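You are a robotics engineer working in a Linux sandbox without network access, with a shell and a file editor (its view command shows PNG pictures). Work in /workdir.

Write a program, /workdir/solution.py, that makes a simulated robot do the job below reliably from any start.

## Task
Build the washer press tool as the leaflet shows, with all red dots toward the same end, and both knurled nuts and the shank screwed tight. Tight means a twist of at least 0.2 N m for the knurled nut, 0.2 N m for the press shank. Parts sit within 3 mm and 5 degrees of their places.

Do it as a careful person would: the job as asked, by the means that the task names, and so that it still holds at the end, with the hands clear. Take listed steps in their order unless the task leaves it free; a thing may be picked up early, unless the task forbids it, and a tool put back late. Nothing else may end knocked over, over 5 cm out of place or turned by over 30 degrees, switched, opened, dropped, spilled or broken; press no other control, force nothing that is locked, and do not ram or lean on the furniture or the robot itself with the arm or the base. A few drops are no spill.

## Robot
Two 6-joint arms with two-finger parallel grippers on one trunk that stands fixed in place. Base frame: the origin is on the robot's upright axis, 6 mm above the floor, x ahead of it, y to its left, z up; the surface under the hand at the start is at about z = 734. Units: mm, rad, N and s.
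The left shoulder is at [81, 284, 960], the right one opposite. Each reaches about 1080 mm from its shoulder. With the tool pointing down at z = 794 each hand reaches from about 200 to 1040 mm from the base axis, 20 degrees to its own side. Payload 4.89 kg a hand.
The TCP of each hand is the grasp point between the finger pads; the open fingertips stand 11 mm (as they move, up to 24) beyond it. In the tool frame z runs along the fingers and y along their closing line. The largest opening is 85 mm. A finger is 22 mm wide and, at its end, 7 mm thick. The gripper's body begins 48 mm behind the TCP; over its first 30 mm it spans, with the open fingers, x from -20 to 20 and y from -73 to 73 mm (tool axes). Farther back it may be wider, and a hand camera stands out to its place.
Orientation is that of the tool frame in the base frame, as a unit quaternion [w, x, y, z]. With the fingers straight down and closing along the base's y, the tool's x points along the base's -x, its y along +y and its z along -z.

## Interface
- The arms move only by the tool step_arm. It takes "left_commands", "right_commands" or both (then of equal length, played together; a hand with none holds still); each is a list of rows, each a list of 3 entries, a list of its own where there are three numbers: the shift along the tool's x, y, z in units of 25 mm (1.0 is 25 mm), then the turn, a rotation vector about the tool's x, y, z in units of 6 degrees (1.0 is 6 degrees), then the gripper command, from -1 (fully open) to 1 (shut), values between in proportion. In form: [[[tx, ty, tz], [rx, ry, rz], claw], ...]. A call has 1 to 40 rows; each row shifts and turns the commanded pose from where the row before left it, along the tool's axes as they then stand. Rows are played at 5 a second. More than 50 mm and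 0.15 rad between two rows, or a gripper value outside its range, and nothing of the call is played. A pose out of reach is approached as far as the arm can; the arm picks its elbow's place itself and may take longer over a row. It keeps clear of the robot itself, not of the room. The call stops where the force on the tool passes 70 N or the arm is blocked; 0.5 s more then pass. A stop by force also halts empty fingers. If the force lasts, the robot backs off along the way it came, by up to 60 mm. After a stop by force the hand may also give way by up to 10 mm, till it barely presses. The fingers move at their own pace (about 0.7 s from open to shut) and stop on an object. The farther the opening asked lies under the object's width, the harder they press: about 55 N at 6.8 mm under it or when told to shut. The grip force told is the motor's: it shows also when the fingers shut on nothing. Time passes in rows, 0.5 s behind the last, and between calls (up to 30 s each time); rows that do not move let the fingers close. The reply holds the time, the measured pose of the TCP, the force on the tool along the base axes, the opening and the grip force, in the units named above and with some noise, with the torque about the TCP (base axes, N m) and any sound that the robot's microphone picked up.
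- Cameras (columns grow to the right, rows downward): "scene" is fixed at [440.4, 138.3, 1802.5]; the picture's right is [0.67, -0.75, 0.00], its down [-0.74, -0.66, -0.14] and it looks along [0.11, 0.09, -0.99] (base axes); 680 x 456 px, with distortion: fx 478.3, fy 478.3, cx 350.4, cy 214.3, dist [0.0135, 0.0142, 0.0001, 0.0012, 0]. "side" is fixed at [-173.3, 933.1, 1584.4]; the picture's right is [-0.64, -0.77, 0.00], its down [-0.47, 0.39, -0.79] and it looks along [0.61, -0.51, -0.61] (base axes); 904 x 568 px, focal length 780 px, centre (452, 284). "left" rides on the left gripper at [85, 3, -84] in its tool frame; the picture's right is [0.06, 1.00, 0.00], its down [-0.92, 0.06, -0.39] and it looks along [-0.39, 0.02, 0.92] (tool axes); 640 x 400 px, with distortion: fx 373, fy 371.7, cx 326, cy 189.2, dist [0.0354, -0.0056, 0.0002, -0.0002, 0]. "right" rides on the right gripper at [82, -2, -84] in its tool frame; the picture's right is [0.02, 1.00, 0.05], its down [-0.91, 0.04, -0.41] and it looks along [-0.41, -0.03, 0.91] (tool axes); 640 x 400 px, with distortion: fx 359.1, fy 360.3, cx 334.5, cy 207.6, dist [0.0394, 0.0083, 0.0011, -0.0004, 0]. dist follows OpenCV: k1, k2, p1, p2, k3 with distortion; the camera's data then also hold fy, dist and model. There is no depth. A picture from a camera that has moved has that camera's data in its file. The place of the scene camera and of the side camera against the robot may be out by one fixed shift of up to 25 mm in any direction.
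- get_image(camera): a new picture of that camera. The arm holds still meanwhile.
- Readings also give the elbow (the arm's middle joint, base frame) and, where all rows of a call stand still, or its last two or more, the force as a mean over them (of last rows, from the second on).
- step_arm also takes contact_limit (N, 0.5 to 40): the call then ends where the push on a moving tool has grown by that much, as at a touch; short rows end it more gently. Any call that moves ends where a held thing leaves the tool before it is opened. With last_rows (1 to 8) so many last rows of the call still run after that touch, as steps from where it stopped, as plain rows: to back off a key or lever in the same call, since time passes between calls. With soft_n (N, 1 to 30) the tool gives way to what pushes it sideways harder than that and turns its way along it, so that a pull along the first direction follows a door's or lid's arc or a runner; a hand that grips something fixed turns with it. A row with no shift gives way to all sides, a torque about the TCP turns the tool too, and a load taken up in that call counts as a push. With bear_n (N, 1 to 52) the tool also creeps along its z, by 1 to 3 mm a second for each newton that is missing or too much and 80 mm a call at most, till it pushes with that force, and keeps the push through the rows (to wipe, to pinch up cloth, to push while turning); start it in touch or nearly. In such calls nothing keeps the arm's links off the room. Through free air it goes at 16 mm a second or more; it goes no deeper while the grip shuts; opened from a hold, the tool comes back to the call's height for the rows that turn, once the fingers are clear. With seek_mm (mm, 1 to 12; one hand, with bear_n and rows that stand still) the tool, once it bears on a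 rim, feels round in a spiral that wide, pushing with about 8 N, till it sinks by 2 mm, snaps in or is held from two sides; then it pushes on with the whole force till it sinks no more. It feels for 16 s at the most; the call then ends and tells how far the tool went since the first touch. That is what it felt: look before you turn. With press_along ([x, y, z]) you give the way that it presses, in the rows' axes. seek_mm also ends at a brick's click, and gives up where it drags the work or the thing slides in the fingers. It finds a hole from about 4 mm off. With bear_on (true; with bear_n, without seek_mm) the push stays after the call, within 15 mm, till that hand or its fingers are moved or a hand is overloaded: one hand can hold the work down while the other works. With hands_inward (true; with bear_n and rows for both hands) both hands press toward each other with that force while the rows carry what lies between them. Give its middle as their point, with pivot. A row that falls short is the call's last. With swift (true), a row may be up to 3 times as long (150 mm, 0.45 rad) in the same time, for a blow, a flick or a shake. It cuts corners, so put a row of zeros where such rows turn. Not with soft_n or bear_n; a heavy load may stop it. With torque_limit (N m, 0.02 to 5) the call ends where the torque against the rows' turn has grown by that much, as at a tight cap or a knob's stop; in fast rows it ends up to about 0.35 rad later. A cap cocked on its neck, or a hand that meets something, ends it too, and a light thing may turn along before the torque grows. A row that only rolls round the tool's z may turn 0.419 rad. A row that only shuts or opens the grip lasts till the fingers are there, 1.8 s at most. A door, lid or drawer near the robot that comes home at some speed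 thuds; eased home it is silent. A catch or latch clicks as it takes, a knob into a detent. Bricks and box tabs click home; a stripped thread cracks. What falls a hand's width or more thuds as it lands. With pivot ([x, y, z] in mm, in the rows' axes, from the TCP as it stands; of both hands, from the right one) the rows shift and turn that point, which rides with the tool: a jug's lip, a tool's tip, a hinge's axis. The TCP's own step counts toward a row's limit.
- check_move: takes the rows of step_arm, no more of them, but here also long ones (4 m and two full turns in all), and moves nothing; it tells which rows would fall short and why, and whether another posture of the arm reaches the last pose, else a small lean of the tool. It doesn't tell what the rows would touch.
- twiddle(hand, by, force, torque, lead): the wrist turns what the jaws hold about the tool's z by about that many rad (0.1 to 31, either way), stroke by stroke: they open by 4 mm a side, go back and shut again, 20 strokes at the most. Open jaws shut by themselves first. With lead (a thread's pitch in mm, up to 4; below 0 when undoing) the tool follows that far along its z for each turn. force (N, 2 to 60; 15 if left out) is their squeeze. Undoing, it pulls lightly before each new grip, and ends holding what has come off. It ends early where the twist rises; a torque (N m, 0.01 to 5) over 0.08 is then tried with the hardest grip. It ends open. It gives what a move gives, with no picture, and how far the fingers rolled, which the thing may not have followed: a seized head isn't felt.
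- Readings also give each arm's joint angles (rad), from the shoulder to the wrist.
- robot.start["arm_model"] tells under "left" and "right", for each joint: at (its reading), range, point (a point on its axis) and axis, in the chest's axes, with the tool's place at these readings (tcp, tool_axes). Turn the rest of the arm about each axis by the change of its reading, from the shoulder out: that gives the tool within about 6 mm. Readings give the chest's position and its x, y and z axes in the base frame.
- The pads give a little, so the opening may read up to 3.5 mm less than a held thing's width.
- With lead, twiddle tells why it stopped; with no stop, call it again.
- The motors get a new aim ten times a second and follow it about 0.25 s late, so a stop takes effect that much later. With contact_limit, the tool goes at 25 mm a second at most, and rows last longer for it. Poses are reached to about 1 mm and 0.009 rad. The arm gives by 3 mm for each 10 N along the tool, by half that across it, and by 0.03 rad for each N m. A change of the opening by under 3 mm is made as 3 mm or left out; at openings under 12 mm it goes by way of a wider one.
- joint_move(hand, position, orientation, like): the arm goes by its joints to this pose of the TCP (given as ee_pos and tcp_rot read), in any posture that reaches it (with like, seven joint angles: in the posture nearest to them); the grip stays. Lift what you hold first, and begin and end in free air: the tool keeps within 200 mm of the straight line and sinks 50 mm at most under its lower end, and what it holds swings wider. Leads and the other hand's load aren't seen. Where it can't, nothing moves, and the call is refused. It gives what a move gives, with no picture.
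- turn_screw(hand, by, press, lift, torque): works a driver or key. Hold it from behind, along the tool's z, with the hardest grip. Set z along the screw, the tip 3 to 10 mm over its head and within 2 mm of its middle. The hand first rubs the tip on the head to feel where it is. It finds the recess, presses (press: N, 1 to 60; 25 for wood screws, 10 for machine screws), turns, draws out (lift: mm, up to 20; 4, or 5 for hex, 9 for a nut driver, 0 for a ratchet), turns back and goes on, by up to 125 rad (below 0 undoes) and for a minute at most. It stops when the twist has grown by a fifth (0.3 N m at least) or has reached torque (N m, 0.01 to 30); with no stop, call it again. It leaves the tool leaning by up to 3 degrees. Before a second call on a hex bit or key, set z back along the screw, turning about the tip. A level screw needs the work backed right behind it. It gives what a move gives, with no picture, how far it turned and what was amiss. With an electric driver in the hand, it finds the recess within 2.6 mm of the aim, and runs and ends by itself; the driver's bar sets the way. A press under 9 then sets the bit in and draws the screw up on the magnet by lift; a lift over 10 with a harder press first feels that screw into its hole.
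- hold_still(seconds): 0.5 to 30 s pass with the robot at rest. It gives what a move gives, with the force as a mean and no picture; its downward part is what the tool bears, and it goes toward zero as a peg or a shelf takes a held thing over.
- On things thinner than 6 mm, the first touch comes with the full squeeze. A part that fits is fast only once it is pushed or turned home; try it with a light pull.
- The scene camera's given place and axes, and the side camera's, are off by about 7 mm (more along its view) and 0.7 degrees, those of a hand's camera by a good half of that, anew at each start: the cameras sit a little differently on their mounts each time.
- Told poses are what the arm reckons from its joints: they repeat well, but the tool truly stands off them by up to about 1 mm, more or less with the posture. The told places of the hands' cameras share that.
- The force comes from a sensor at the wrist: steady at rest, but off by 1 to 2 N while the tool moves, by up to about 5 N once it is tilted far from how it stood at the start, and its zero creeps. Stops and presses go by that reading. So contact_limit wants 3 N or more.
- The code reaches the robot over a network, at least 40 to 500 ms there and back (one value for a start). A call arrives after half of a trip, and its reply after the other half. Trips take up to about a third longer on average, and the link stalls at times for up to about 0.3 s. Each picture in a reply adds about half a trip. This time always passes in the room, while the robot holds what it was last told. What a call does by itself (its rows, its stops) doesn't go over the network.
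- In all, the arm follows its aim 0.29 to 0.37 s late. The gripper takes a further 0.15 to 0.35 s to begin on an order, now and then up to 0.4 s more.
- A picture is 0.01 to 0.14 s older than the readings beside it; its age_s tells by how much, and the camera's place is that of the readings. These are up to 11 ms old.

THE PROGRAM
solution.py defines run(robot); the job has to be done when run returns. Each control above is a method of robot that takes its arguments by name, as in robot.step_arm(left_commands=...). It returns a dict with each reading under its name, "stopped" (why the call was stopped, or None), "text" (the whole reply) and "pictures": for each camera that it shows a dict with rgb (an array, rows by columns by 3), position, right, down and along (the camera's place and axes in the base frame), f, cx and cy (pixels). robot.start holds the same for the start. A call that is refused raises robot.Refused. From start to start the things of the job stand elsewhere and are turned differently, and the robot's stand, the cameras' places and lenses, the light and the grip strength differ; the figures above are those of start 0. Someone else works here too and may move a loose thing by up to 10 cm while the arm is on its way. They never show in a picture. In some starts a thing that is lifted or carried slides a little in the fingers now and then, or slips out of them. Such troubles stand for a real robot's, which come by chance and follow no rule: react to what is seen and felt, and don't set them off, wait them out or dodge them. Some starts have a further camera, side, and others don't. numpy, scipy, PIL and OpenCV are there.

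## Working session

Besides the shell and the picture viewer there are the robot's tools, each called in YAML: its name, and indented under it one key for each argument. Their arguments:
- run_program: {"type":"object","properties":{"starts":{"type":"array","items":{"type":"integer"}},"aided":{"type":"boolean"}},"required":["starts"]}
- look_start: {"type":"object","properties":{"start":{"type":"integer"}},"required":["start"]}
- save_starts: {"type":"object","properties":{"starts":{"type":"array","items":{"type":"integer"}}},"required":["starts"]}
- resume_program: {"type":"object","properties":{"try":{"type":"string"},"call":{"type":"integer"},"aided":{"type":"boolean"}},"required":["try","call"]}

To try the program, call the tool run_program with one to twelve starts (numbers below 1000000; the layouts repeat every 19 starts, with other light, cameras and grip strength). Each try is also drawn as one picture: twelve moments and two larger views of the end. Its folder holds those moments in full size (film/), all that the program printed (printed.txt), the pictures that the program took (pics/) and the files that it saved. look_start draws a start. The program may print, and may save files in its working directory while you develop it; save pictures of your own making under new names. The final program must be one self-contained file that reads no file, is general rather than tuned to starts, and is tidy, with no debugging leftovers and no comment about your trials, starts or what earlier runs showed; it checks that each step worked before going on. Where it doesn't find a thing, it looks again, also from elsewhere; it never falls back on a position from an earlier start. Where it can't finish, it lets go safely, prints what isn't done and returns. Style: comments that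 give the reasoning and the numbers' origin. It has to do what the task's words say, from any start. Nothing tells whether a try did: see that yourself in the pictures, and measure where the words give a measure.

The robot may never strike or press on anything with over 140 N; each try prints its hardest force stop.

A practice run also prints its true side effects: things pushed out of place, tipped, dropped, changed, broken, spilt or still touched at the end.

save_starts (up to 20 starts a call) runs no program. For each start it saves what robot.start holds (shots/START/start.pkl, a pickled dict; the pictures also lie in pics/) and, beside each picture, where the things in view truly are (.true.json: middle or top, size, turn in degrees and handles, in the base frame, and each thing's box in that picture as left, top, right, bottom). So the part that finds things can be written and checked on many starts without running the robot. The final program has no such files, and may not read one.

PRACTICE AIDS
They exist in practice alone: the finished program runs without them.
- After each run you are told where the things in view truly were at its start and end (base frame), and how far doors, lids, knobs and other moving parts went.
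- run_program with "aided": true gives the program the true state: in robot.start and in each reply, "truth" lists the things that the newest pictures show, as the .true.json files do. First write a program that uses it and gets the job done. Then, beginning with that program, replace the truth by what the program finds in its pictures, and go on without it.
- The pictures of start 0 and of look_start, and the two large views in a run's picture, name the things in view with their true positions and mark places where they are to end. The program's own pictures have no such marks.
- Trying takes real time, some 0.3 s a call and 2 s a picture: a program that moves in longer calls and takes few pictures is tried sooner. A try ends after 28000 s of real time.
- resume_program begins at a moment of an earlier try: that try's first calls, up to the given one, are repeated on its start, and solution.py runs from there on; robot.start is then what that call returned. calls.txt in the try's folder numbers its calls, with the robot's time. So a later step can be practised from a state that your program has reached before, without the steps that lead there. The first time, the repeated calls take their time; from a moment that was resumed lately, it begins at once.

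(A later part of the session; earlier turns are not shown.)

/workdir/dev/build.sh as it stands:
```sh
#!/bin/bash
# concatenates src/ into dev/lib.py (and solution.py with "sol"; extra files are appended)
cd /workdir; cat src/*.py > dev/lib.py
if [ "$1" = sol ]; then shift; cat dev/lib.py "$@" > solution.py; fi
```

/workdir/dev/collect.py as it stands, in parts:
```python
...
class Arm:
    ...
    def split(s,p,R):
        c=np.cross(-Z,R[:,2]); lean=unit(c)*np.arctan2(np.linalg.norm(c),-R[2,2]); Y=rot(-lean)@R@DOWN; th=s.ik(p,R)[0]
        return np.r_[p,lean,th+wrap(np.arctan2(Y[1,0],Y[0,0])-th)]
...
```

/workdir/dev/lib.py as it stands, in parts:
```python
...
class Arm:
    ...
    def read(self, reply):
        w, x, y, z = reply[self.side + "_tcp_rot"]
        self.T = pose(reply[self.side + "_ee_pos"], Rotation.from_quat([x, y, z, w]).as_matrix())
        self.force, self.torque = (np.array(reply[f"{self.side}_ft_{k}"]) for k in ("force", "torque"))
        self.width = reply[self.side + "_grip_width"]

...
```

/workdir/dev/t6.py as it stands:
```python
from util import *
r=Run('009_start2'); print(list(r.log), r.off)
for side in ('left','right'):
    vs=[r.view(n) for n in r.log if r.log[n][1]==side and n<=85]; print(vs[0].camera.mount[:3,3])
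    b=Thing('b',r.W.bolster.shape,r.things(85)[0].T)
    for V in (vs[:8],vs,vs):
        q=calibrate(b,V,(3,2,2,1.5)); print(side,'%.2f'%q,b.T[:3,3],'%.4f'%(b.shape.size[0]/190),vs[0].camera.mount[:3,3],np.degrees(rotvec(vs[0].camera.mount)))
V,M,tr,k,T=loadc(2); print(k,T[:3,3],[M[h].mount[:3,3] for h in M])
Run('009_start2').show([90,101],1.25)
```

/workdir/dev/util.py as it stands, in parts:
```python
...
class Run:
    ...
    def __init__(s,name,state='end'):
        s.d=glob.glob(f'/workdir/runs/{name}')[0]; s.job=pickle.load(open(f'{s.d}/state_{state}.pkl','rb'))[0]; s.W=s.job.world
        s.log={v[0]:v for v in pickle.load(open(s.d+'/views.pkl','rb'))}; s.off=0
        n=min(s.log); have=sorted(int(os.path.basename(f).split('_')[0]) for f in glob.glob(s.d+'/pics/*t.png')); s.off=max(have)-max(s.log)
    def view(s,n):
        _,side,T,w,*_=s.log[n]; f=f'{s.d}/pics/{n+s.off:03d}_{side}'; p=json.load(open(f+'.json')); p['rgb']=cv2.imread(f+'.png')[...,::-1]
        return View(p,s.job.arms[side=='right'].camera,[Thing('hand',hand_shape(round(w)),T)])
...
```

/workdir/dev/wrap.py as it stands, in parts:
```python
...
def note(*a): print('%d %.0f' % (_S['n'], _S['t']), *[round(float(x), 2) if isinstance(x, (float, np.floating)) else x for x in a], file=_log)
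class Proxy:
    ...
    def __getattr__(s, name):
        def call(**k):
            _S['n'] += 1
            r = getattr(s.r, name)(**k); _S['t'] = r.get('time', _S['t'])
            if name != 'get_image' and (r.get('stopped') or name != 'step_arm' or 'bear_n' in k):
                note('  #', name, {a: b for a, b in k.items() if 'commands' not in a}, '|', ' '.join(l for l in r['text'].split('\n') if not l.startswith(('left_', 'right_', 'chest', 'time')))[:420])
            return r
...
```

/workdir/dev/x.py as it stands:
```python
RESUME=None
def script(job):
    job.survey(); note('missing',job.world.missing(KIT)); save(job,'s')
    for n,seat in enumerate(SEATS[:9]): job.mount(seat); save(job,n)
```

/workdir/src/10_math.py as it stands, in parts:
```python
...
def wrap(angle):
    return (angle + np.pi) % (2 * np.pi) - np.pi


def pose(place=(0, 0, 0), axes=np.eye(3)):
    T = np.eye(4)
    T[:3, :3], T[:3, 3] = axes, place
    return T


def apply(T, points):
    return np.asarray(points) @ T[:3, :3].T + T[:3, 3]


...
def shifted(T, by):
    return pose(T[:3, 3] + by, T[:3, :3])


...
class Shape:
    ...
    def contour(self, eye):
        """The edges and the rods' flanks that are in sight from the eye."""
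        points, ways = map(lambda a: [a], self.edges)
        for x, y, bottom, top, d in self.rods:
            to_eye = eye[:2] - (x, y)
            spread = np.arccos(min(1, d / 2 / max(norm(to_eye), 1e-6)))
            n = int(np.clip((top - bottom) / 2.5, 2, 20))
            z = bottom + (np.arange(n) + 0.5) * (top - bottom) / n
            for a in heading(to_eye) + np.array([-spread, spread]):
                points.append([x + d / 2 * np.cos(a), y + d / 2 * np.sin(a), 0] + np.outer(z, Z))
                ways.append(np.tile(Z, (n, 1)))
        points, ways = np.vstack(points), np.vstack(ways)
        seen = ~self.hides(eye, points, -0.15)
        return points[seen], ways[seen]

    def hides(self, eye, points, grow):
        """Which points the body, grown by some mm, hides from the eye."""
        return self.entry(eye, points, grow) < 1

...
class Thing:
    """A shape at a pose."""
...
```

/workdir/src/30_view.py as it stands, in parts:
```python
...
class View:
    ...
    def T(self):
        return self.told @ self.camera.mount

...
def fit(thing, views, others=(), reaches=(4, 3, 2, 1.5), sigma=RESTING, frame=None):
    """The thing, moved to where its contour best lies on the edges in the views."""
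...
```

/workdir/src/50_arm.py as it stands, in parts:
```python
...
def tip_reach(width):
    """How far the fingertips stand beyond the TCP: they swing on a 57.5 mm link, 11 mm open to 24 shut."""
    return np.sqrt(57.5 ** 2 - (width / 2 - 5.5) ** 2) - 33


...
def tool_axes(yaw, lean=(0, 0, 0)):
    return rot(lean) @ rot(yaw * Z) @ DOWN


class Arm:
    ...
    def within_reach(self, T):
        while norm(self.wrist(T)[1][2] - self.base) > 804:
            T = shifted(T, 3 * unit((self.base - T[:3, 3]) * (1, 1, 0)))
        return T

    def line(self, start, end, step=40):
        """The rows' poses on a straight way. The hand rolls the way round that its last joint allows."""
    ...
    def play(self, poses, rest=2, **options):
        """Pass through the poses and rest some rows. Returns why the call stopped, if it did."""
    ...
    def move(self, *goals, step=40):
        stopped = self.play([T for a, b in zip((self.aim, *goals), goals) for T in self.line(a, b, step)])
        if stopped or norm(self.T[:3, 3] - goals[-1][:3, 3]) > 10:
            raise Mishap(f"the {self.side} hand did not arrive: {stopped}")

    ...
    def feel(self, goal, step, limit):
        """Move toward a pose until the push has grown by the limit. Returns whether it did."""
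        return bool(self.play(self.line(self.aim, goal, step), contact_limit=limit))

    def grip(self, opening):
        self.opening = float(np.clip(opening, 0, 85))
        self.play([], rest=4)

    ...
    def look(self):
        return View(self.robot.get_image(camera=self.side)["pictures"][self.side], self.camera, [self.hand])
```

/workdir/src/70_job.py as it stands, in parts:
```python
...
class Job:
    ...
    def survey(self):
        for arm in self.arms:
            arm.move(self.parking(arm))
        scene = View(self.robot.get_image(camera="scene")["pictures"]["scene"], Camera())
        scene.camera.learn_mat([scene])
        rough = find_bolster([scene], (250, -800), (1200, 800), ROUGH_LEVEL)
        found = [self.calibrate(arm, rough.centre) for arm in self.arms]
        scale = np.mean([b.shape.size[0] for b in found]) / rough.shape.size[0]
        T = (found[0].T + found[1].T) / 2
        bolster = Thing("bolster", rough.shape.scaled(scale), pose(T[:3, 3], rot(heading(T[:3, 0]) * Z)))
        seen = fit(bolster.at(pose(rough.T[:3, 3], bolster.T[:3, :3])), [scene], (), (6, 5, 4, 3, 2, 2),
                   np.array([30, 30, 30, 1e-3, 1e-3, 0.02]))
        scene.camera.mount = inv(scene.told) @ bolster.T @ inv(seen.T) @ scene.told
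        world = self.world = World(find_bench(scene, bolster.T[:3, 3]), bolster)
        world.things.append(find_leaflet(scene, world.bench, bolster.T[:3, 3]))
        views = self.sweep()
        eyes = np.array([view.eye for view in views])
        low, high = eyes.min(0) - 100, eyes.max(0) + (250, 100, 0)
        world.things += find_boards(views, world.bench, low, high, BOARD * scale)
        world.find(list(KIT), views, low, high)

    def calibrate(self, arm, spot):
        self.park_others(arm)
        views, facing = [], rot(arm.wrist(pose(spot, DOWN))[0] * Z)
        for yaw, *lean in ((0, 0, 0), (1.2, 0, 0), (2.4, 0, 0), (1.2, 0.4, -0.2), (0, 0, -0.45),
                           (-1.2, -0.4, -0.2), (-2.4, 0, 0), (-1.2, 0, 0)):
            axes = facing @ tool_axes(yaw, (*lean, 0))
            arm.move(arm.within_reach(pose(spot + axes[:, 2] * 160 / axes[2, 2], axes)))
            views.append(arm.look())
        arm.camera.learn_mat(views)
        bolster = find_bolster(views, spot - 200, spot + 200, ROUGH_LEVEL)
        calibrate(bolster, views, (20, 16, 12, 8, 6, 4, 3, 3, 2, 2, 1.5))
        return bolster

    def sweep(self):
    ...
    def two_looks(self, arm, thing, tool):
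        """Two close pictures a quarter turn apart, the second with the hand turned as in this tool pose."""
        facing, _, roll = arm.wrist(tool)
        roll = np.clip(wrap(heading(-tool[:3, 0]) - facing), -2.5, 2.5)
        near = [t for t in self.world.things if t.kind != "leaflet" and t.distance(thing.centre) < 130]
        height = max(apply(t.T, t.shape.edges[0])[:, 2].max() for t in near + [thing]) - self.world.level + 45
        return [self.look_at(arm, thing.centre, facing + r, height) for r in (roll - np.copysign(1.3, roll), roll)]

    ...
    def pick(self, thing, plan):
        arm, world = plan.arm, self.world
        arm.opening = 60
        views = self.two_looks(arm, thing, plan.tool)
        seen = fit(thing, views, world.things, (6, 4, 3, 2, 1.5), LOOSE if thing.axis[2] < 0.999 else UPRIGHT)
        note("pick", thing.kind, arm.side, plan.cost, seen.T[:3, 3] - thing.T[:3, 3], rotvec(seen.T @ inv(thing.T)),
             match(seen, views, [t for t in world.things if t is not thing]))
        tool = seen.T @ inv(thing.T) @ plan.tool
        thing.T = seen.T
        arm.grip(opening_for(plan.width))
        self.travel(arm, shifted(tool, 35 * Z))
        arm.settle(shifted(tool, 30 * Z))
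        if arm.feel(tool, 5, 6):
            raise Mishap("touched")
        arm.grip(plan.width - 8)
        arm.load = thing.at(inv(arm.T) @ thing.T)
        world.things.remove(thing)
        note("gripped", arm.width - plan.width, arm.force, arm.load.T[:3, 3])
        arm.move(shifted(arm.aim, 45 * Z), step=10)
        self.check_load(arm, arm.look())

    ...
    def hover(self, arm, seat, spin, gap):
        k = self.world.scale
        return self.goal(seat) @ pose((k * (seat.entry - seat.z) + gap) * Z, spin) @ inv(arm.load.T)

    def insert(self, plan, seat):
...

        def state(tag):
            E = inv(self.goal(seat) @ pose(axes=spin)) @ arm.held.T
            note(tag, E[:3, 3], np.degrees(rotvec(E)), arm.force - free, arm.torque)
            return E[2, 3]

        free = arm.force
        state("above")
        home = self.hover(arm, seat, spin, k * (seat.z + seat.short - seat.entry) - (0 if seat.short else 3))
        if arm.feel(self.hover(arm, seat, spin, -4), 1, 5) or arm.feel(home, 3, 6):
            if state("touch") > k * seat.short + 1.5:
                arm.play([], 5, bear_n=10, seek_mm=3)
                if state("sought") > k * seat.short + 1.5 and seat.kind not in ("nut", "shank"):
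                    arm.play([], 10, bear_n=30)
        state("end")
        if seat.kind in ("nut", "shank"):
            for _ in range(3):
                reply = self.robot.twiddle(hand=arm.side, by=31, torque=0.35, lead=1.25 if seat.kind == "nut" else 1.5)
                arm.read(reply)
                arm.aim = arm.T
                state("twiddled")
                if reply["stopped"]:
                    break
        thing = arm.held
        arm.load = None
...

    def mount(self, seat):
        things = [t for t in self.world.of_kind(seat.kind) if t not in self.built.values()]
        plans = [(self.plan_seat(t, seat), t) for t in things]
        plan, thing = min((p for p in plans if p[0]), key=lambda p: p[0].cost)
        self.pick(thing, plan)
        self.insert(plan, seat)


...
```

View /workdir/dev/a.jpg

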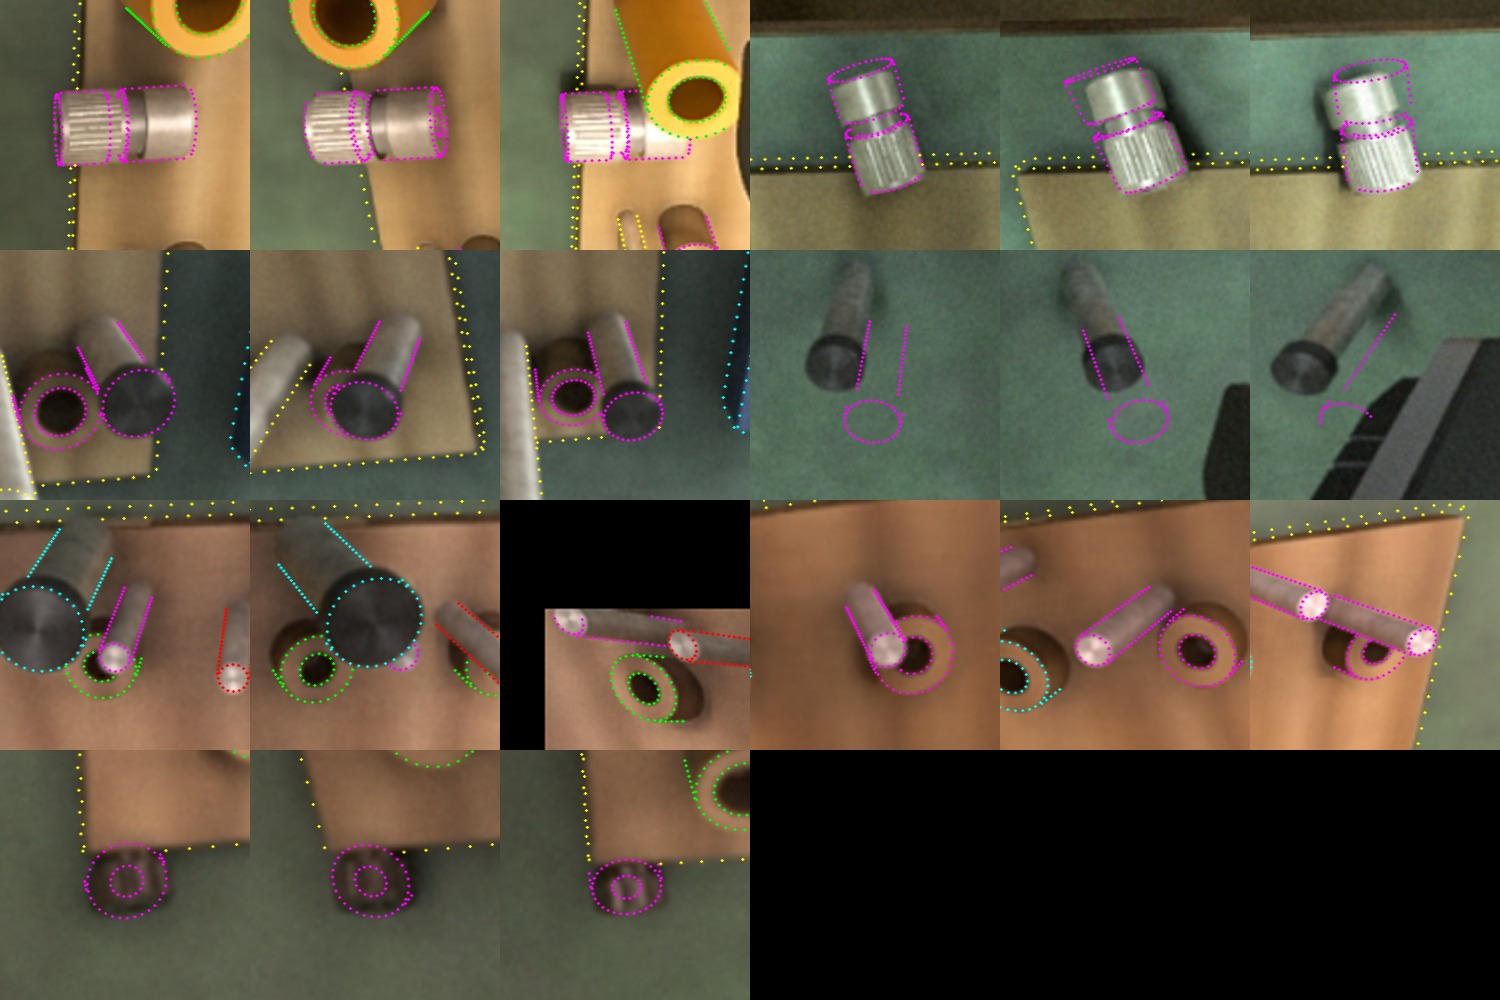

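```bash
cd /workdir/dev; ls ../runs/009_start2/pics/*.png | xargs -n1 basename | tr '\n' ' '; python - <<'E'
s=open('util.py').read()
s=s.replace("""        n=min(s.log); have=sorted(int(os.path.basename(f).split('_')[0]) for f in glob.glob(s.d+'/pics/*t.png')); s.off=max(have)-max(s.log)
""","""        have=sorted(glob.glob(s.d+'/pics/*t.png'),key=lambda f:int(os.path.basename(f).split('_')[0])); s.file=dict(zip(sorted(s.log)[::-1],have[::-1]))
""").replace("f=f'{s.d}/pics/{n+s.off:03d}_{side}'","f=s.file[n][:-4]")
open('util.py','w').write(s)
E
python t6.py
```

```text
000_left.png 000_right.png 000_scene.png 000_side.png 004_scene.png 007_left.png 009_left.png 012_left.png 014_left.png 017_left.png 019_left.png 022_left.png 024_left.png 028_right.png 031_right.png 033_right.png 036_right.png 038_right.png 041_right.png 043_right.png 046_right.png 048_right.png 051_right.png 053_right.png 055_right.png 058_right.png 060_right.png 062_right.png 065_right.png 067_right.png 069_right.png 072_right.png 074_right.png 078_left.png 081_left.png 083_left.png 085_left.png 088_left.png 090_left.png 092_left.png 095_left.png 097_left.png 099_left.png 102_left.png 104_left.png 108_right.png 111_right.png 121_right.png 123_right.png [5, 7, 9, 11, 13, 15, 17, 19, 22, 24, 26, 28, 30, 32, 34, 36, 38, 40, 42, 44, 46, 48, 50, 52, 54, 56, 58, 60, 63, 65, 67, 69, 71, 73, 75, 77, 79, 81, 83, 85, 88, 90, 99, 101] 0
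[2.45 0.48 2.41]
left 0.96 [737.57 -48.36 741.34] 1.0364 [2.58 0.27 3.18] [-0.33  0.07  0.2 ]
left 0.95 [737.53 -48.51 741.44] 1.0321 [2.9  0.36 4.26] [-0.26 -0.01  0.27]
left 0.95 [737.53 -48.51 741.44] 1.0321 [2.91 0.37 4.27] [-0.26 -0.01  0.27]
[ 7.69  2.62 -0.12]
right 0.97 [737.3  -48.81 740.13] 1.0495 [ 7.89  2.75 -0.44] [0.14 0.21 0.35]
right 0.97 [737.01 -49.34 740.73] 1.0303 [8.37 2.25 4.16] [0.2  0.08 0.5 ]
right 0.97 [737.01 -49.34 740.72] 1.0303 [8.38 2.24 4.17] [0.2  0.07 0.5 ]
1.0318908401781925 [737.25 -48.94 740.92] [array([2.75, 0.32, 4.22]), array([8.67, 1.84, 4.16]), array([0., 0., 0.])]
```

View /workdir/dev/a.jpg

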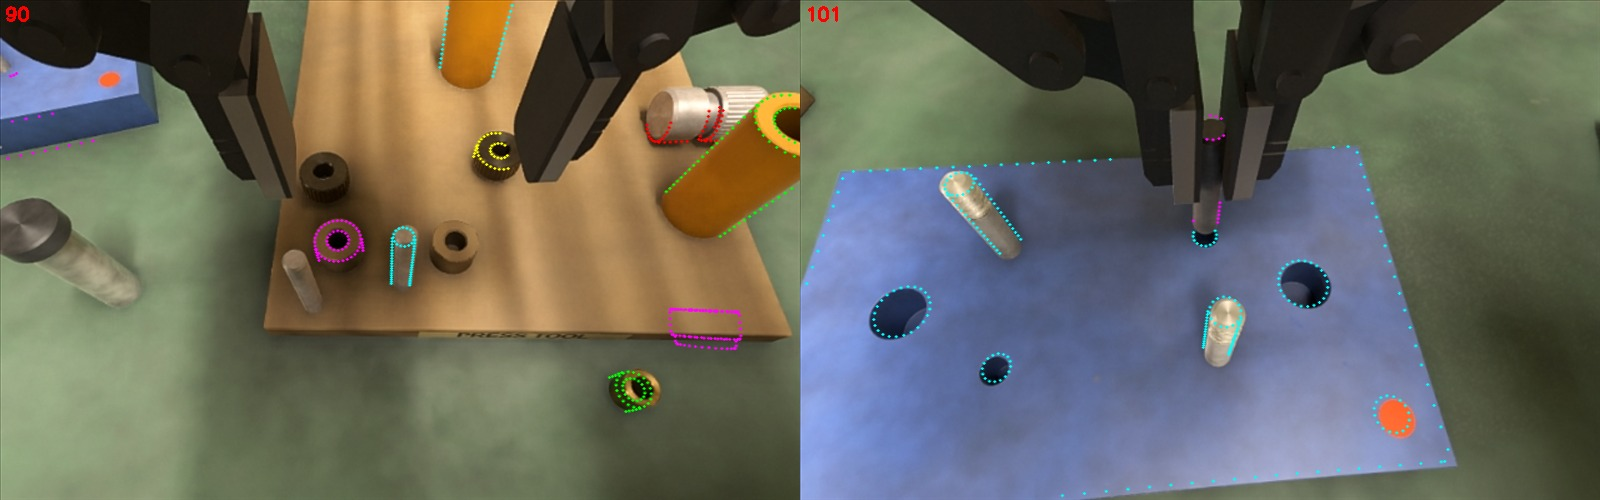

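```bash
cd /workdir && cat > dev/ed.py <<'E'
def edit(f,*pairs):
    f='/workdir/'+f; s=open(f).read()
    for a,b in zip(pairs[::2],pairs[1::2]):
        if isinstance(a,tuple):
            i=s.index(a[0]); j=s.index(a[1],i) if a[1] else len(s); s=s[:i]+b+s[j:]
        else:
            assert s.count(a)==1,(s.count(a),a); s=s.replace(a,b)
    open(f,'w').write(s)
E
cd dev; python - <<'E'
from ed import edit
edit('src/10_math.py',"self.hides(eye, points, -0.15)","self.hides(eye, points, -0.4)")
edit('src/50_arm.py','''        if stopped or norm(self.T[:3, 3] - goals[-1][:3, 3]) > 10:''','''        if not stopped and norm(self.T[:3, 3] - goals[-1][:3, 3]) > 3:
            stopped = self.play(self.line(self.aim, goals[-1], step))
        if stopped or norm(self.T[:3, 3] - goals[-1][:3, 3]) > 5:''',
'''    def grip(self''','''    def relax(self, free):
        """Give way until the force is back at its free reading. The arm yields 0.15 to 0.3 mm for each N."""
        for _ in range(4):
            push = self.force - free
            if norm(push) < 3:
                break
            self.play([shifted(self.aim, push * (0.15, 0.15, 0.3))])

    def grip(self''')
edit('src/70_job.py',('        scale = np.mean([b','        seen = fit(bolster.at'),'''        bolster = found[-1]
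''',
'''        eyes = np.array([view.eye for view in views])
''','''        eyes, scale = np.array([view.eye for view in views]), world.scale
        for arm, b in zip(self.arms, found):
            c = Thing("b", b.shape, b.T); m = arm.camera.mount
            calibrate(c, arm.calib + [v for v in views if v.camera is arm.camera], (3, 2, 2, 1.5))
            note("recal", b.T[:3, 3], b.shape.size[0] / 1.9, c.T[:3, 3], c.shape.size[0] / 1.9, (arm.camera.mount - m)[:3, 3]); arm.camera.mount = m; arm.calib = None
''',
('        for yaw, *lean in','            views.append(arm.look())'),'''        for height, yaw, *lean in ((250, 0, 0, 0), (150, 1.2, 0, 0), (140, 2.4, 0, 0), (170, 1.2, 0.4, -0.2),
                                   (170, 0, 0, -0.45), (170, -1.2, -0.4, -0.2), (140, -2.4, 0, 0), (250, -1.2, 0, 0),
                                   (130, 0, 0, 0)):
            axes = facing @ tool_axes(yaw, (*lean, 0))
            arm.move(arm.within_reach(pose(spot + axes[:, 2] * height / axes[2, 2], axes)))
''',
'''2, 2, 1.5))
        return bolster''','''2, 2, 1.5))
        arm.calib = views
        return bolster''',
('        home = self.hover','        if seat.kind in ("nut", "shank"):\n            for'),'''        entry = k * (seat.entry - seat.z)
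        if arm.feel(self.hover(arm, seat, spin, -5), 1, 5) and state("touch") > entry - 2:
            arm.play([], 5, bear_n=10, seek_mm=3)
            state("sought")
            arm.relax(free)
        if seat.kind not in ("nut", "shank"):
            left = state("entered") - k * seat.short
            arm.play(arm.line(arm.aim, shifted(arm.aim, -max(left - 3, 0) * Z), 3)
                     + arm.line(shifted(arm.aim, -max(left - 3, 0) * Z), shifted(arm.aim, -(left + 6) * Z), 1.5), contact_limit=13)
        state("end")
        arm.relax(free)
        state("relaxed")
''',
'''        arm.opening = 60
        views = self.two_looks(arm, thing, arm.T)
''','''        if seat.kind in ("dowel", "pillar") or seat.short:
            self.press(arm, thing)
        arm.opening = 60
        views = self.two_looks(arm, thing, arm.T)
''',
'''    def mount(self''','''    def press(self, arm, thing):
        top = apply(thing.T, thing.shape.size[2] * Z)
        tool = pose(top - arm.T[:3, 2] * tip_reach(0), arm.T[:3, :3])
        arm.move(shifted(tool, 20 * Z))
        arm.grip(0)
        free = arm.force
        arm.feel(shifted(tool, -5 * Z), 2, 4)
        note("press touch", (arm.T - tool)[:3, 3], arm.force - free)
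        for f in (15, 30, 50):
            arm.play([], 6, bear_n=f)
            note("press", (arm.T - tool)[:3, 3], arm.force - free)
        arm.move(shifted(tool, 30 * Z))

    def mount(self''')
edit('dev/wrap.py',"('left_', 'right_', 'chest', 'time')","('left_', 'right_', 'chest', 'time', 'left joints', 'right joints')","""[:420])""",""".replace('the force on the tool changed by as much as was asked; the commanded pose now lies on the row\\'s line, as far along as the tool got', 'CONTACT')[:420])""")
edit('dev/x.py','[:9]','[:12]')
E
./build.sh sol dev/wrap.py dev/x.py
```

```text
(no output)
```

run_program:
  starts: [2,10]

```text
start 2: the program ran to its end; ended at 1139 s after 449 calls; force stops 0; side effects: none; picture: runs/010_start2/film.png
truly, at the start (base frame, mm): press tool bolster middle [737.0, -49.0, 773.0], turned -77.0 degrees; die plate middle [699.0, 278.0, 768.0], turned -94.0 degrees; stripper plate middle [692.0, 168.0, 766.0], turned -94.0 degrees; punch plate middle [867.0, 244.0, 770.0], turned 118.0 degrees; backing plate middle [562.0, 13.0, 749.0], turned -21.0 degrees; locating dowel middle [585.0, -246.0, 777.0], turned -110.0 degrees; small die ring middle [539.0, -378.0, 748.0], turned -177.0 degrees; strip guide middle [620.0, 177.0, 765.0], turned -94.0 degrees; guide pillar middle [819.0, -285.0, 810.0], turned -46.0 degrees; urethane spring middle [619.0, -432.0, 784.0], turned -166.0 degrees; small punch middle [729.0, -446.0, 785.0], turned 20.0 degrees; locating dowel middle [592.0, -285.0, 777.0], turned -80.0 degrees; large die ring middle [781.0, -439.0, 761.0], turned -40.0 degrees; strip guide middle [569.0, 180.0, 765.0], turned -94.0 degrees; guide pillar middle [794.0, -363.0, 810.0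], turned 83.0 degrees; urethane spring middle [722.0, -335.0, 784.0], turned -30.0 degrees
truly, at the end (base frame, mm): press tool bolster middle [736.0, -51.0, 773.0], turned -78.0 degrees; die plate middle [736.0, -51.0, 771.0], turned -78.0 degrees; stripper plate middle [736.0, -50.0, 792.0], turned -78.0 degrees; punch plate middle [867.0, 244.0, 770.0], turned 118.0 degrees; backing plate middle [562.0, 13.0, 749.0], turned -21.0 degrees; locating dowel middle [709.0, -22.0, 775.0], turned -93.0 degrees; small die ring middle [732.0, -33.0, 771.0], turned -152.0 degrees; strip guide middle [716.0, -55.0, 782.0], turned -78.0 degrees; guide pillar middle [750.0, -115.0, 802.0], turned -33.0 degrees; urethane spring middle [619.0, -432.0, 784.0], turned -166.0 degrees; small punch middle [729.0, -446.0, 785.0], turned 20.0 degrees; locating dowel middle [763.0, -80.0, 778.0], turned -68.0 degrees; large die ring middle [740.0, -69.0, 771.0], turned -47.0 degrees; strip guide middle [756.0, -46.0, 782.0], turned -78.0 degrees; guide pillar middle [722.0, 14.0, 802.0], turned 115.0 degrees; urethane spring middle [722.0, -335.0, 784.0], turned -30.0 degrees

start 10: the program ran to its end; ended at 1146 s after 457 calls; force stops 0; side effects: none; picture: runs/010_start10/film.png
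truly, at the start (base frame, mm): press tool bolster middle [731.0, -59.0, 774.0], turned -120.0 degrees; die plate middle [717.0, 225.0, 770.0], turned -84.0 degrees; stripper plate middle [727.0, 118.0, 769.0], turned -84.0 degrees; punch plate middle [531.0, -50.0, 765.0], turned 65.0 degrees; backing plate middle [576.0, 336.0, 752.0], turned -108.0 degrees; locating dowel middle [511.0, -327.0, 778.0], turned 63.0 degrees; small die ring middle [479.0, -532.0, 752.0], turned 117.0 degrees; strip guide middle [657.0, 116.0, 768.0], turned -84.0 degrees; guide pillar middle [709.0, -311.0, 808.0], turned 130.0 degrees; urethane spring middle [645.0, -545.0, 773.0], turned -8.0 degrees; small punch middle [640.0, -479.0, 786.0], turned 111.0 degrees; locating dowel middle [502.0, -389.0, 778.0], turned 10.0 degrees; large die ring middle [780.0, -228.0, 752.0], turned -83.0 degrees; strip guide middle [612.0, 104.0, 768.0], turned 84.0 degrees; guide pillar middle [720.0, -387.0, 808.0], turned -14.0 degrees; urethane spring middle [666.0, -376.0, 785.0], turned -9.0 degrees
truly, at the end (base frame, mm): press tool bolster middle [730.0, -59.0, 774.0], turned -125.0 degrees; die plate middle [730.0, -59.0, 772.0], turned -125.0 degrees; stripper plate middle [730.0, -59.0, 791.0], turned -125.0 degrees; punch plate middle [531.0, -50.0, 765.0], turned 65.0 degrees; backing plate middle [576.0, 336.0, 752.0], turned -108.0 degrees; locating dowel middle [733.0, -23.0, 782.0], turned 87.0 degrees; small die ring middle [740.0, -45.0, 772.0], turned 109.0 degrees; strip guide middle [715.0, -48.0, 783.0], turned -125.0 degrees; guide pillar middle [765.0, -10.0, 801.0], turned 156.0 degrees; urethane spring middle [645.0, -545.0, 773.0], turned -8.0 degrees; small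 punch middle [640.0, -479.0, 786.0], turned 111.0 degrees; locating dowel middle [728.0, -96.0, 779.0], turned 35.0 degrees; large die ring middle [721.0, -73.0, 772.0], turned -113.0 degrees; strip guide middle [746.0, -70.0, 783.0], turned 55.0 degrees; guide pillar middle [696.0, -109.0, 801.0], turned 11.0 degrees; urethane spring middle [666.0, -376.0, 785.0], turned -9.0 degrees
```

```bash
cd /workdir/runs/; cat 010_start2/log.txt | cut -c1-400 | grep -v CONTACT | grep -v "| $" | head -190
```

```text
89 138 recal [737.47 -48.35 741.45] 103.3 [737.54 -48.46 741.47] 103.23 [ 0.23 -0.05  0.16]
89 138 recal [736.95 -49.18 741.01] 103.13 [737.02 -49.24 740.89] 103.09 [0.1  0.24 0.19]
89 138 missing []
89 138 saved s cpu 36.9
94 181 pick dowel right 0.01 [-0.53 -0.31  0.36] [-0.  0.  0.] 0.58
99 190 gripped 0.15 [ 0.5 -0.2  0.1] [ 0.06 -0.03 51.05]
101 192 load [-0.07  0.43 -0.  ] [ 0.12  0.38 -0.  ] 0.37
101 192 load [-0.4   0.32  0.76] [ 0.12  0.78 -0.  ] 0.39
103 196 load [ 0.18 -0.33 -0.  ] [ 0.05  0.2  -0.  ] 0.39
103 196 load [ 0.04 -0.32  0.31] [ 0.14  0.27 -0.  ] 0.39
103 196 bolster [-0.34 -0.14 -0.33] 0.05 0.77
106 200 above [-0.31  0.36 16.15] [-0.14  0.03  0.02] [0. 0. 0.] [0.01 0.01 0.01]
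107 203 touch [ 0.1  -0.15 10.35] [-0.25  0.04  0.02] [ 0.7 -0.4  0.5] [ 0.03  0.08 -0.01]
107 203 entered [ 0.1  -0.15 10.35] [-0.25  0.04  0.02] [ 0.7 -0.4  0.5] [ 0.03  0.08 -0.01]
108 205 end [ 0.   -0.13  7.45] [-0.25  0.04  0.02] [-0.1 -0.2  0.4] [-0.01  0.07  0.01]
108 205 relaxed [ 0.   -0.13  7.45] [-0.25  0.04  0.02] [-0.1 -0.2  0.4] [-0.01  0.07  0.01]
113 214 press touch [0.37 0.32 6.73] [ 0.1 -0.2  0.9]
114 216 press [1.47 0.62 6.43] [-0.3 -0.6 14.7]
115 218 press [1.77 0.82 3.43] [-4.3 -3.1 30.1]
116 220 press [1.57 0.82 2.43] [-11.5  -4.2  48.6]
122 230 bolster [-0.06  0.02  0.12] -0.02 0.78
122 230 SEATED dowel [0.05 0.24 3.01] [0.33 1.15 0.01] 0.56
122 230 saved 0 cpu 37.48
128 248 pick dowel left 0.01 [0.41 0.41 1.39] [-0. -0. -0.] 0.54
133 258 gripped -0.35 [-0.1  0.1  0.5] [-0.2  -0.17 51.74]
135 260 load [-0.09  0.26  0.  ] [ 0.04  0.34 -0.  ] 0.4
135 260 load [-0.34  0.27  0.39] [ 0.1  -0.85 -0.  ] 0.43
137 264 load [ 0.22 -0.11  0.  ] [-0.01  0.08  0.  ] 0.42
137 264 load [-1.   -0.16  2.14] [ 0.11  0.14 -0.  ] 0.43
137 264 bolster [1.08 0.86 0.88] 0.1 0.78
140 268 above [ 0.05 -0.93 16.26] [-0.01  0.09  0.01] [0. 0. 0.] [-0.09 -0.12  0.  ]
141 270 touch [-0.12  0.03 11.06] [-0.01  0.09  0.01] [0.4 0.1 0.6] [-0.07 -0.05 -0.01]
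142 288   # step_arm {'bear_n': 10, 'seek_mm': 3} | the left tool went since the first touch: [-0.1, 0.0, -5.0]
142 288 sought [-0.14 -0.58  4.87] [-0.52 -0.17 -0.8 ] [ 3.  -4.9  6.2] [-0.21 -0.16 -0.05]
146 293 entered [-0.11 -0.64  4.86] [-0.21 -0.07 -0.8 ] [ 1.3 -0.4  0.1] [-0.16 -0.03 -0.01]
147 294 end [-0.13 -0.71  4.86] [-0.16  0.04 -0.8 ] [ 1.  -0.4  0.4] [-0.1  -0.02 -0.02]
147 294 relaxed [-0.13 -0.71  4.86] [-0.16  0.04 -0.8 ] [ 1.  -0.4  0.4] [-0.1  -0.02 -0.02]
152 304 press touch [ 0.1  -0.02  5.53] [1.  0.2 1.6]
153 306 press [ 0.7  -0.52  5.13] [-0.5 -0.3 13.7]
154 308 press [ 0.7  -0.82  2.83] [-4.2  2.  29. ]
155 310 press [ 0.1  -0.32 -0.77] [-10.3   5.3  49.4]
161 320 bolster [-0.17 -0.38  0.2 ] 0.22 0.74
161 320 SEATED dowel [-0.08  0.14 -0.  ] [1.01 0.48 0.01] 0.56
161 320 saved 1 cpu 37.93
165 328 pick die plate left 0.38 [-0.01 -0.13  0.06] [-0. -0.  0.] 0.8
172 340 gripped 0.41 [-1.6  0.2  1.9] [-0.56 -0.1  22.06]
174 342 load [0.27 0.38 0.02] [-0.26  0.22  0.01] 0.69
174 342 load [-0.02  0.32  0.41] [-0.2  -0.09 -0.06] 0.73
176 346 load [ 0.08 -0.59  0.02] [ 0.07 -0.01 -0.04] 0.7
176 346 load [-0.31 -0.63  0.51] [ 0.26 -0.27  0.03] 0.75
176 346 bolster [-0.3  -0.04 -0.22] -0.02 0.72
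179 350 above [ 0.03 -0.4  43.04] [ 0.13 -0.06  0.34] [0. 0. 0.] [-0.1  -0.11  0.  ]
180 353 entered [ 0.31  0.29 33.84] [-0.03 -0.04 -0.07] [-0.2 -0.3 -0.7] [-0.01 -0.13  0.04]
181 357 end [ 0.21 -0.1   0.04] [-0.03 -0.04 -0.14] [0.  0.  2.9] [0. 0. 0.]
181 357 relaxed [ 0.21 -0.1   0.04] [-0.03 -0.04 -0.14] [0.  0.  2.9] [0. 0. 0.]
187 369 bolster [ 0.33 -0.24  0.04] 0.0 0.75
187 369 SEATED die plate [ 0.3  0.4 -0.5] [ 0.39 -0.11  0.07] 0.79
187 369 saved 2 cpu 38.33
192 383 pick large ring right 0.69 [ 0.19 -0.24 -1.11] [0. 0. 0.] 0.71
199 395 gripped 0.15 [-0.4  0.3  0.6] [-0.25 -0.47 32.14]
201 397 load [-1.02  0.52 -0.01] [ 0.01 -0.56 -0.  ] 0.52
201 397 load [ 0.48  0.82 -1.72] [ 0.03  0.41 -0.  ] 0.59
203 402 load [ 0.39  0.12 -0.  ] [ 0.08 -0.08  0.  ] 0.58
203 402 load [ 1.75  0.36 -1.42] [ 0.02  1.32 -0.  ] 0.65
203 402 bolster [-0.85 -0.5  -0.92] -0.07 0.78
206 406 above [ 0.14 -0.16 18.39] [-0.04 -0.31  0.11] [0. 0. 0.] [ 0.02  0.04 -0.01]
207 408 entered [ 0.45 -0.05  9.9 ] [ 0.12 -0.5   0.11] [3.1 1.2 1.3] [-0.02 -0.07  0.01]
208 411 end [0.54 0.14 5.79] [-0.1  -0.55  0.11] [ 0.1  1.5 10.6] [-0.18 -0.09 -0.02]
210 413 relaxed [0.51 0.08 5.89] [-0.04 -0.31  0.11] [0.2 0.2 0.9] [-0.02 -0.05 -0.01]
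215 424 press touch [-0.56 -0.28 -0.76] [0.3 0.  1.5]
216 426 press [-0.66 -0.28 -0.96] [-3.2 -1.7 14.4]
217 428 press [-0.66 -0.28 -1.06] [-7.1 -3.4 28.6]
218 429 press [-0.66 -0.18 -1.16] [-12.8  -5.8  48.5]
224 440 bolster [ 0.08 -0.1  -0.09] -0.03 0.77
224 440 SEATED large ring [ 1.44  0.34 -0.26] [ 2.97 -4.38  0.15] 0.57
224 440 SEATED large ring [ 0.08 -0.7   6.85] [-4.13  1.88 -0.04] 0.29
224 440 saved 3 cpu 38.88
228 449 pick small ring right 0.62 [-0.09 -0.03 -0.18] [ 0. -0.  0.] 0.69
233 459 gripped -0.34 [-0.2 -0.2  0.6] [-0.24  0.12 33.2 ]
235 461 load [ 0.45  0.38 -0.  ] [ 0.01  0.36 -0.  ] 0.55
235 461 load [ 1.24  0.45 -1.18] [0.03 0.53 0.  ] 0.56
237 465 load [-0.19  0.11 -0.  ] [-0.02  0.08  0.  ] 0.47
237 465 load [ 0.66  0.46 -1.4 ] [ 0.06  0.66 -0.  ] 0.53
237 465 bolster [-0.11  0.47  0.21] 0.04 0.75
238 466 above [ 0.05 -0.12 18.7 ] [-0.01  0.35 -0.1 ] [0. 0. 0.] [-0.05  0.02  0.  ]
239 470 entered [ 0.14 -0.16  9.1 ] [-0.01  0.35 -0.1 ] [0.2 0.2 0.2] [-0.08  0.03  0.01]
240 472 end [ 0.01 -0.21  4.9 ] [-0.01  0.35 -0.1 ] [-1.9 -1.2  6.4] [-0.03  0.05 -0.01]
242 474 relaxed [-0.24 -0.25  4.9 ] [ 0.1   0.32 -0.1 ] [0.4 0.1 0.6] [-0.03 -0.02  0.  ]
247 484 press touch [-0.34 -0.2  -0.87] [-0.5 -0.1  1.1]
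248 486 press [-0.34 -0.2  -0.87] [-4.  -1.9 14.1]
249 488 press [-0.34 -0.2  -0.97] [-8.4 -4.1 30.1]
250 490 press [-0.34 -0.2  -0.97] [-13.7  -6.8  49.8]
256 500 bolster [ 0.23 -0.58 -0.18] 0.02 0.75
256 500 SEATED small ring [0.2  0.72 0.51] [ 2.37 -3.4  -0.16] 0.58
256 500 SEATED small ring [-2.96 -0.8   1.83] [-3.17 14.92  0.08] 0.4
256 500 saved 4 cpu 39.43
260 509 pick strip guide right 0.34 [-0.46 -0.07 -0.46] [-0. -0. -0.] 0.7
265 519 gripped -0.14 [0.6 0.4 0.9] [ 0.2  -0.01 26.66]
267 521 load [0.68 0.4  0.  ] [0.03 0.3  0.02] 0.67
267 521 load [0.43 0.31 0.49] [ 0.08 -0.09  0.02] 0.68
269 525 load [-0.    0.06  0.  ] [ 0.18 -0.01 -0.02] 0.68
269 525 load [-0.58 -0.1   1.03] [-0.09 -0.68 -0.09] 0.71
269 525 bolster [-0.28 -0.22 -0.19] -0.01 0.67
272 529 above [ 0.3  -0.59 28.67] [-0.14  0.02 -0.1 ] [0. 0. 0.] [-0.04  0.    0.01]
273 532 entered [-0.11 -0.18 19.37] [-0.14  0.02 -0.1 ] [0.2 0.4 0.2] [-0.11 -0.01  0.02]
274 535 end [-0.04  0.    0.17] [-0.12  0.18 -0.1 ] [0.1 0.6 1. ] [-0.12 -0.02  0.02]
274 535 relaxed [-0.04  0.    0.17] [-0.12  0.18 -0.1 ] [0.1 0.6 1. ] [-0.12 -0.02  0.02]
280 547 bolster [0.12 0.07 0.21] -0.02 0.78
280 547 SEATED strip guide [-0.18 -0.06  0.9 ] [-1.53  0.32 -0.23] 0.76
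280 547 saved 5 cpu 39.93
285 562 pick strip guide left 0.35 [ 0.24  0.05 -0.49] [0. 0. 0.] 0.71
292 575 gripped -0.14 [-1.   0.6  1. ] [ 0.33  0.28 26.55]
294 577 load [-0.57 -0.18  0.  ] [ 0.01 -0.12  0.05] 0.67
294 577 load [-0.72 -0.19  0.25] [-0.02 -0.34  0.04] 0.67
296 580 load [ 0.1  -0.35  0.  ] [-0.09 -0.08 -0.03] 0.64
296 580 load [-0.01 -0.37  0.19] [-0.1  -0.2  -0.03] 0.64
296 580 bolster [0.59 1.27 0.94] 0.11 0.65
299 584 above [-1.29  0.31 28.63] [-0.29  0.15 -0.37] [0. 0. 0.] [-0.02 -0.13  0.  ]
300 588 entered [-0.1   0.42 20.33] [-0.27  0.31  0.2 ] [ 1.1 -2.1  0.8] [-0.16 -0.13  0.  ]
301 591 end [-0.46  0.06 -0.47] [-0.37  0.24  0.2 ] [-0.8 -0.3 11.4] [-0.05 -0.03  0.01]
303 594 relaxed [-0.34  0.13 -0.47] [-0.37  0.24  0.2 ] [-0.3  0.3  2.7] [-0.11 -0.15  0.  ]
309 605 bolster [ 0.2  -0.33  0.3 ] -0.01 0.74
309 605 SEATED strip guide [ 0.2   0.28 -0.36] [ 1.35 -0.55  0.19] 0.72
309 605 saved 6 cpu 40.35
313 613 pick stripper plate left 0.35 [ 0.11 -0.07  0.1 ] [-0.  0.  0.] 0.86
318 622 gripped 0.01 [-1.6  0.4  1. ] [-0.3  -0.33 21.39]
320 624 load [-0.32  0.15 -0.01] [ 0.14 -0.23  0.02] 0.74
320 624 load [-0.26  0.15 -0.08] [ 0.13 -0.2   0.02] 0.74
322 628 load [ 0.07  0.15 -0.01] [ 0.02  0.12 -0.04] 0.83
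322 628 load [ 0.12  0.16 -0.08] [ 0.02  0.17 -0.04] 0.83
322 628 bolster [-0.03  0.04 -0.37] -0.0 0.71
323 629 above [-0.26 -0.15 20.41] [-0.02  0.14 -0.09] [0. 0. 0.] [-0.08 -0.15  0.01]
324 632 entered [-0.34 -0.03 11.51] [-0.02  0.14 -0.09] [ 0.7 -0.5 -0.5] [-0.05 -0.1   0.  ]
325 635 end [-0.06  0.01  0.01] [-0.04 -0.02 -0.09] [0.7 0.1 0.2] [-0.12 -0.11 -0.01]
325 635 relaxed [-0.06  0.01  0.01] [-0.04 -0.02 -0.09] [0.7 0.1 0.2] [-0.12 -0.11 -0.01]
331 646 bolster [-0.09  0.09  0.19] -0.0 0.73
331 646 SEATED stripper plate [-0.09  0.21 -0.06] [ 0.29 -0.07 -0.07] 0.84
331 646 saved 7 cpu 40.75
336 661 pick nut right 0.31 [-0.54 -0.57  0.36] [0. 0. 0.] 0.63
341 671 gripped -0.29 [0.3 0.1 0.7] [ 0.41  0.18 27.58]
343 673 load [-0.08  0.21 -0.  ] [-0.02  0.51 -0.  ] 0.53
343 673 load [ 1.49  0.44 -1.55] [-0.02  2.29  0.  ] 0.56
345 676 load [ 0.42 -0.19 -0.  ] [-0.01  0.09 -0.  ] 0.49
345 676 load [ 1.38  0.12 -1.22] [ 0.01 -0.66 -0.  ] 0.53
345 676 bolster [-0.75 -0.72 -1.32] -0.07 0.77
348 680 above [ 0.24 -0.76 10.43] [-0.05  0.06 -0.1 ] [0. 0. 0.] [-0.12  0.02  0.02]
349 682 touch [ 0.07 -0.36  8.03] [ 0.07  0.16 -0.1 ] [ 0.4 -0.4 -0.7] [-0.07  0.1   0.02]
350 688   # step_arm {'bear_n': 10, 'seek_mm': 3} | the right tool went since the first touch: [-0.6, -0.7, -0.6] stopped in row 5 (right hand): it sank and bears again, or is held from two sides; the commanded pose is now the measured one
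350 688 sought [-0.05 -0.74  7.03] [ 0.09 -0.65 -0.21] [-2.4 -1.6  0.7] [-0.14  0.14  0.  ]
350 688 end [-0.05 -0.74  7.03] [ 0.09 -0.65 -0.21] [-2.4 -1.6  0.7] [-0.14  0.14  0.  ]
350 688 relaxed [-0.05 -0.74  7.03] [ 0.09 -0.65 -0.21] [-2.4 -1.6  0.7] [-0.14  0.14  0.  ]
351 753   # twiddle {'hand': 'right', 'by': 31, 'torque': 0.35, 'lead': 1.25} | fingers rolled: 18.326 strokes: 7
351 753 twiddled [-0.86 -0.9   4.27] [   3.27   -0.98 -150.65] [ 0.4 -0.8 -0.1] [0.   0.08 0.02]
352 824   # twiddle {'hand': 'right', 'by': 31, 'torque': 0.35, 'lead': 1.25} | fingers rolled: 13.945 strokes: 7 stopped: it turns too hard, or the strokes slip, at about 0.34 N m
352 824 twiddled [-1.82 -0.34  2.25] [  1.47  -1.26 -74.97] [0.3 0.4 0. ] [-0.18  0.08  0.01]
358 836 bolster [-0.81 -1.08  0.18] -1.01 0.79
358 836 SEATED nut [-0.03  0.75  0.21] [ 3.73 -0.94  0.08] 0.57
358 836 saved 8 cpu 41.71
362 845 pick nut right 0.32 [-0.67 -0.32  0.59] [0. 0. 0.] 0.64
367 855 gripped -0.69 [0.3 1.  0.7] [ 0.45 -0.33 26.98]
369 857 load [ 0.69  0.65 -0.01] [-0.05  0.79  0.  ] 0.53
369 857 load [ 2.05  0.97 -1.33] [0.07 2.8  0.  ] 0.56
371 861 load [-0.2  -0.13 -0.  ] [-0.06  0.12  0.  ] 0.51
371 861 load [ 1.37  0.24 -1.63] [-0.03  2.12  0.  ] 0.54
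371 861 bolster [ 0.07 -0.36 -0.09] -0.02 0.75
373 864 above [ 0.21 -0.48 10.05] [-0.03 -0.09 -0.01] [0. 0. 0.] [-0.11  0.04  0.01]
374 866 touch [ 0.26 -0.03  7.85] [-0.03 -0.09 -0.01] [ 0.1 -0.1  0.8] [-0.1   0.08  0.01]
375 871   # step_arm {'bear_n': 10, 'seek_mm': 3} | the right tool went since the first touch: [-0.1, -0.1, -0.2] stopped in row 5 (right hand): it sank and bears again, or is held from two sides; the commanded pose is now the measured one
375 871 sought [ 0.41 -0.05  7.65] [-0.02 -0.71 -0.59] [0.2 0.3 0.9] [-0.17  0.04  0.  ]
375 871 end [ 0.41 -0.05  7.65] [-0.02 -0.71 -0.59] [0.2 0.3 0.9] [-0.17  0.04  0.  ]
375 871 relaxed [ 0.41 -0.05  7.65] [-0.02 -0.71 -0.59] [0.2 0.3 0.9] [-0.17  0.04  0.  ]
376 935   # twiddle {'hand': 'right', 'by': 31, 'torque': 0.35, 'lead': 1.25} | fingers rolled: 18.326 strokes: 7
376 935 twiddled [ 1.13 -0.64  3.89] [   2.5    -2.07 -150.2 ] [-0.1  0.2  0.1] [-0.13  0.02  0.01]
377 1006   # twiddle {'hand': 'right', 'by': 31, 'torque': 0.35, 'lead': 1.25} | fingers rolled: 14.382 strokes: 7 stopped: the twist at the wrist rose to the torque asked for
377 1006 twiddled [ 0.95 -0.4   1.35] [  0.31  -1.38 -86.29] [1.1 0.1 0. ] [-0.13  0.2  -0.01]
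383 1017 bolster [0.54 0.15 0.08] -0.43 0.76
383 1017 SEATED nut [0.22 0.67 0.46] [ 1.   -2.36 -0.  ] 0.54
383 1017 saved 9 cpu 42.34
387 1027 pick pillar right 0.0 [ 0.36 -0.46 -0.11] [-0. -0. -0.] 0.51
394 1039 gripped -0.4 [0.4 1.4 0.9] [  0.7   -0.56 111.33]
396 1041 load [-0.07  0.25 -0.  ] [ 0.25 -0.24  0.  ] 0.53
396 1041 load [ 0.35  0.25 -1.31] [ 0.45 -0.69  0.01] 0.58
398 1044 load [ 0.01 -0.34 -0.  ] [ 0.34 -0.14  0.  ] 0.57
398 1044 load [ 0.48 -0.23 -1.59] [ 0.34 -0.54  0.  ] 0.61
398 1044 bolster [-0.1   0.04 -0.19] 0.13 0.7
399 1046 above [-0.   -0.31 24.23] [ 0.01 -0.11  0.26] [0. 0. 0.] [-0.17  0.02  0.01]
400 1048 entered [ 0.43 -0.2  15.43] [ 0.01 -0.11  0.26] [ 0.1 -0.4  0. ] [-0.13  0.01  0.02]
401 1051 end [ 0.33 -0.18  1.43] [ 0.01 -0.11  0.26] [-0.1 -0.5  2.3] [-0.14  0.03  0.01]
401 1051 relaxed [ 0.33 -0.18  1.43] [ 0.01 -0.11  0.26] [-0.1 -0.5  2.3] [-0.14  0.03  0.01]
406 1061 press touch [0.38 0.14 1.88] [ 0.1 -0.3  0.2]
```

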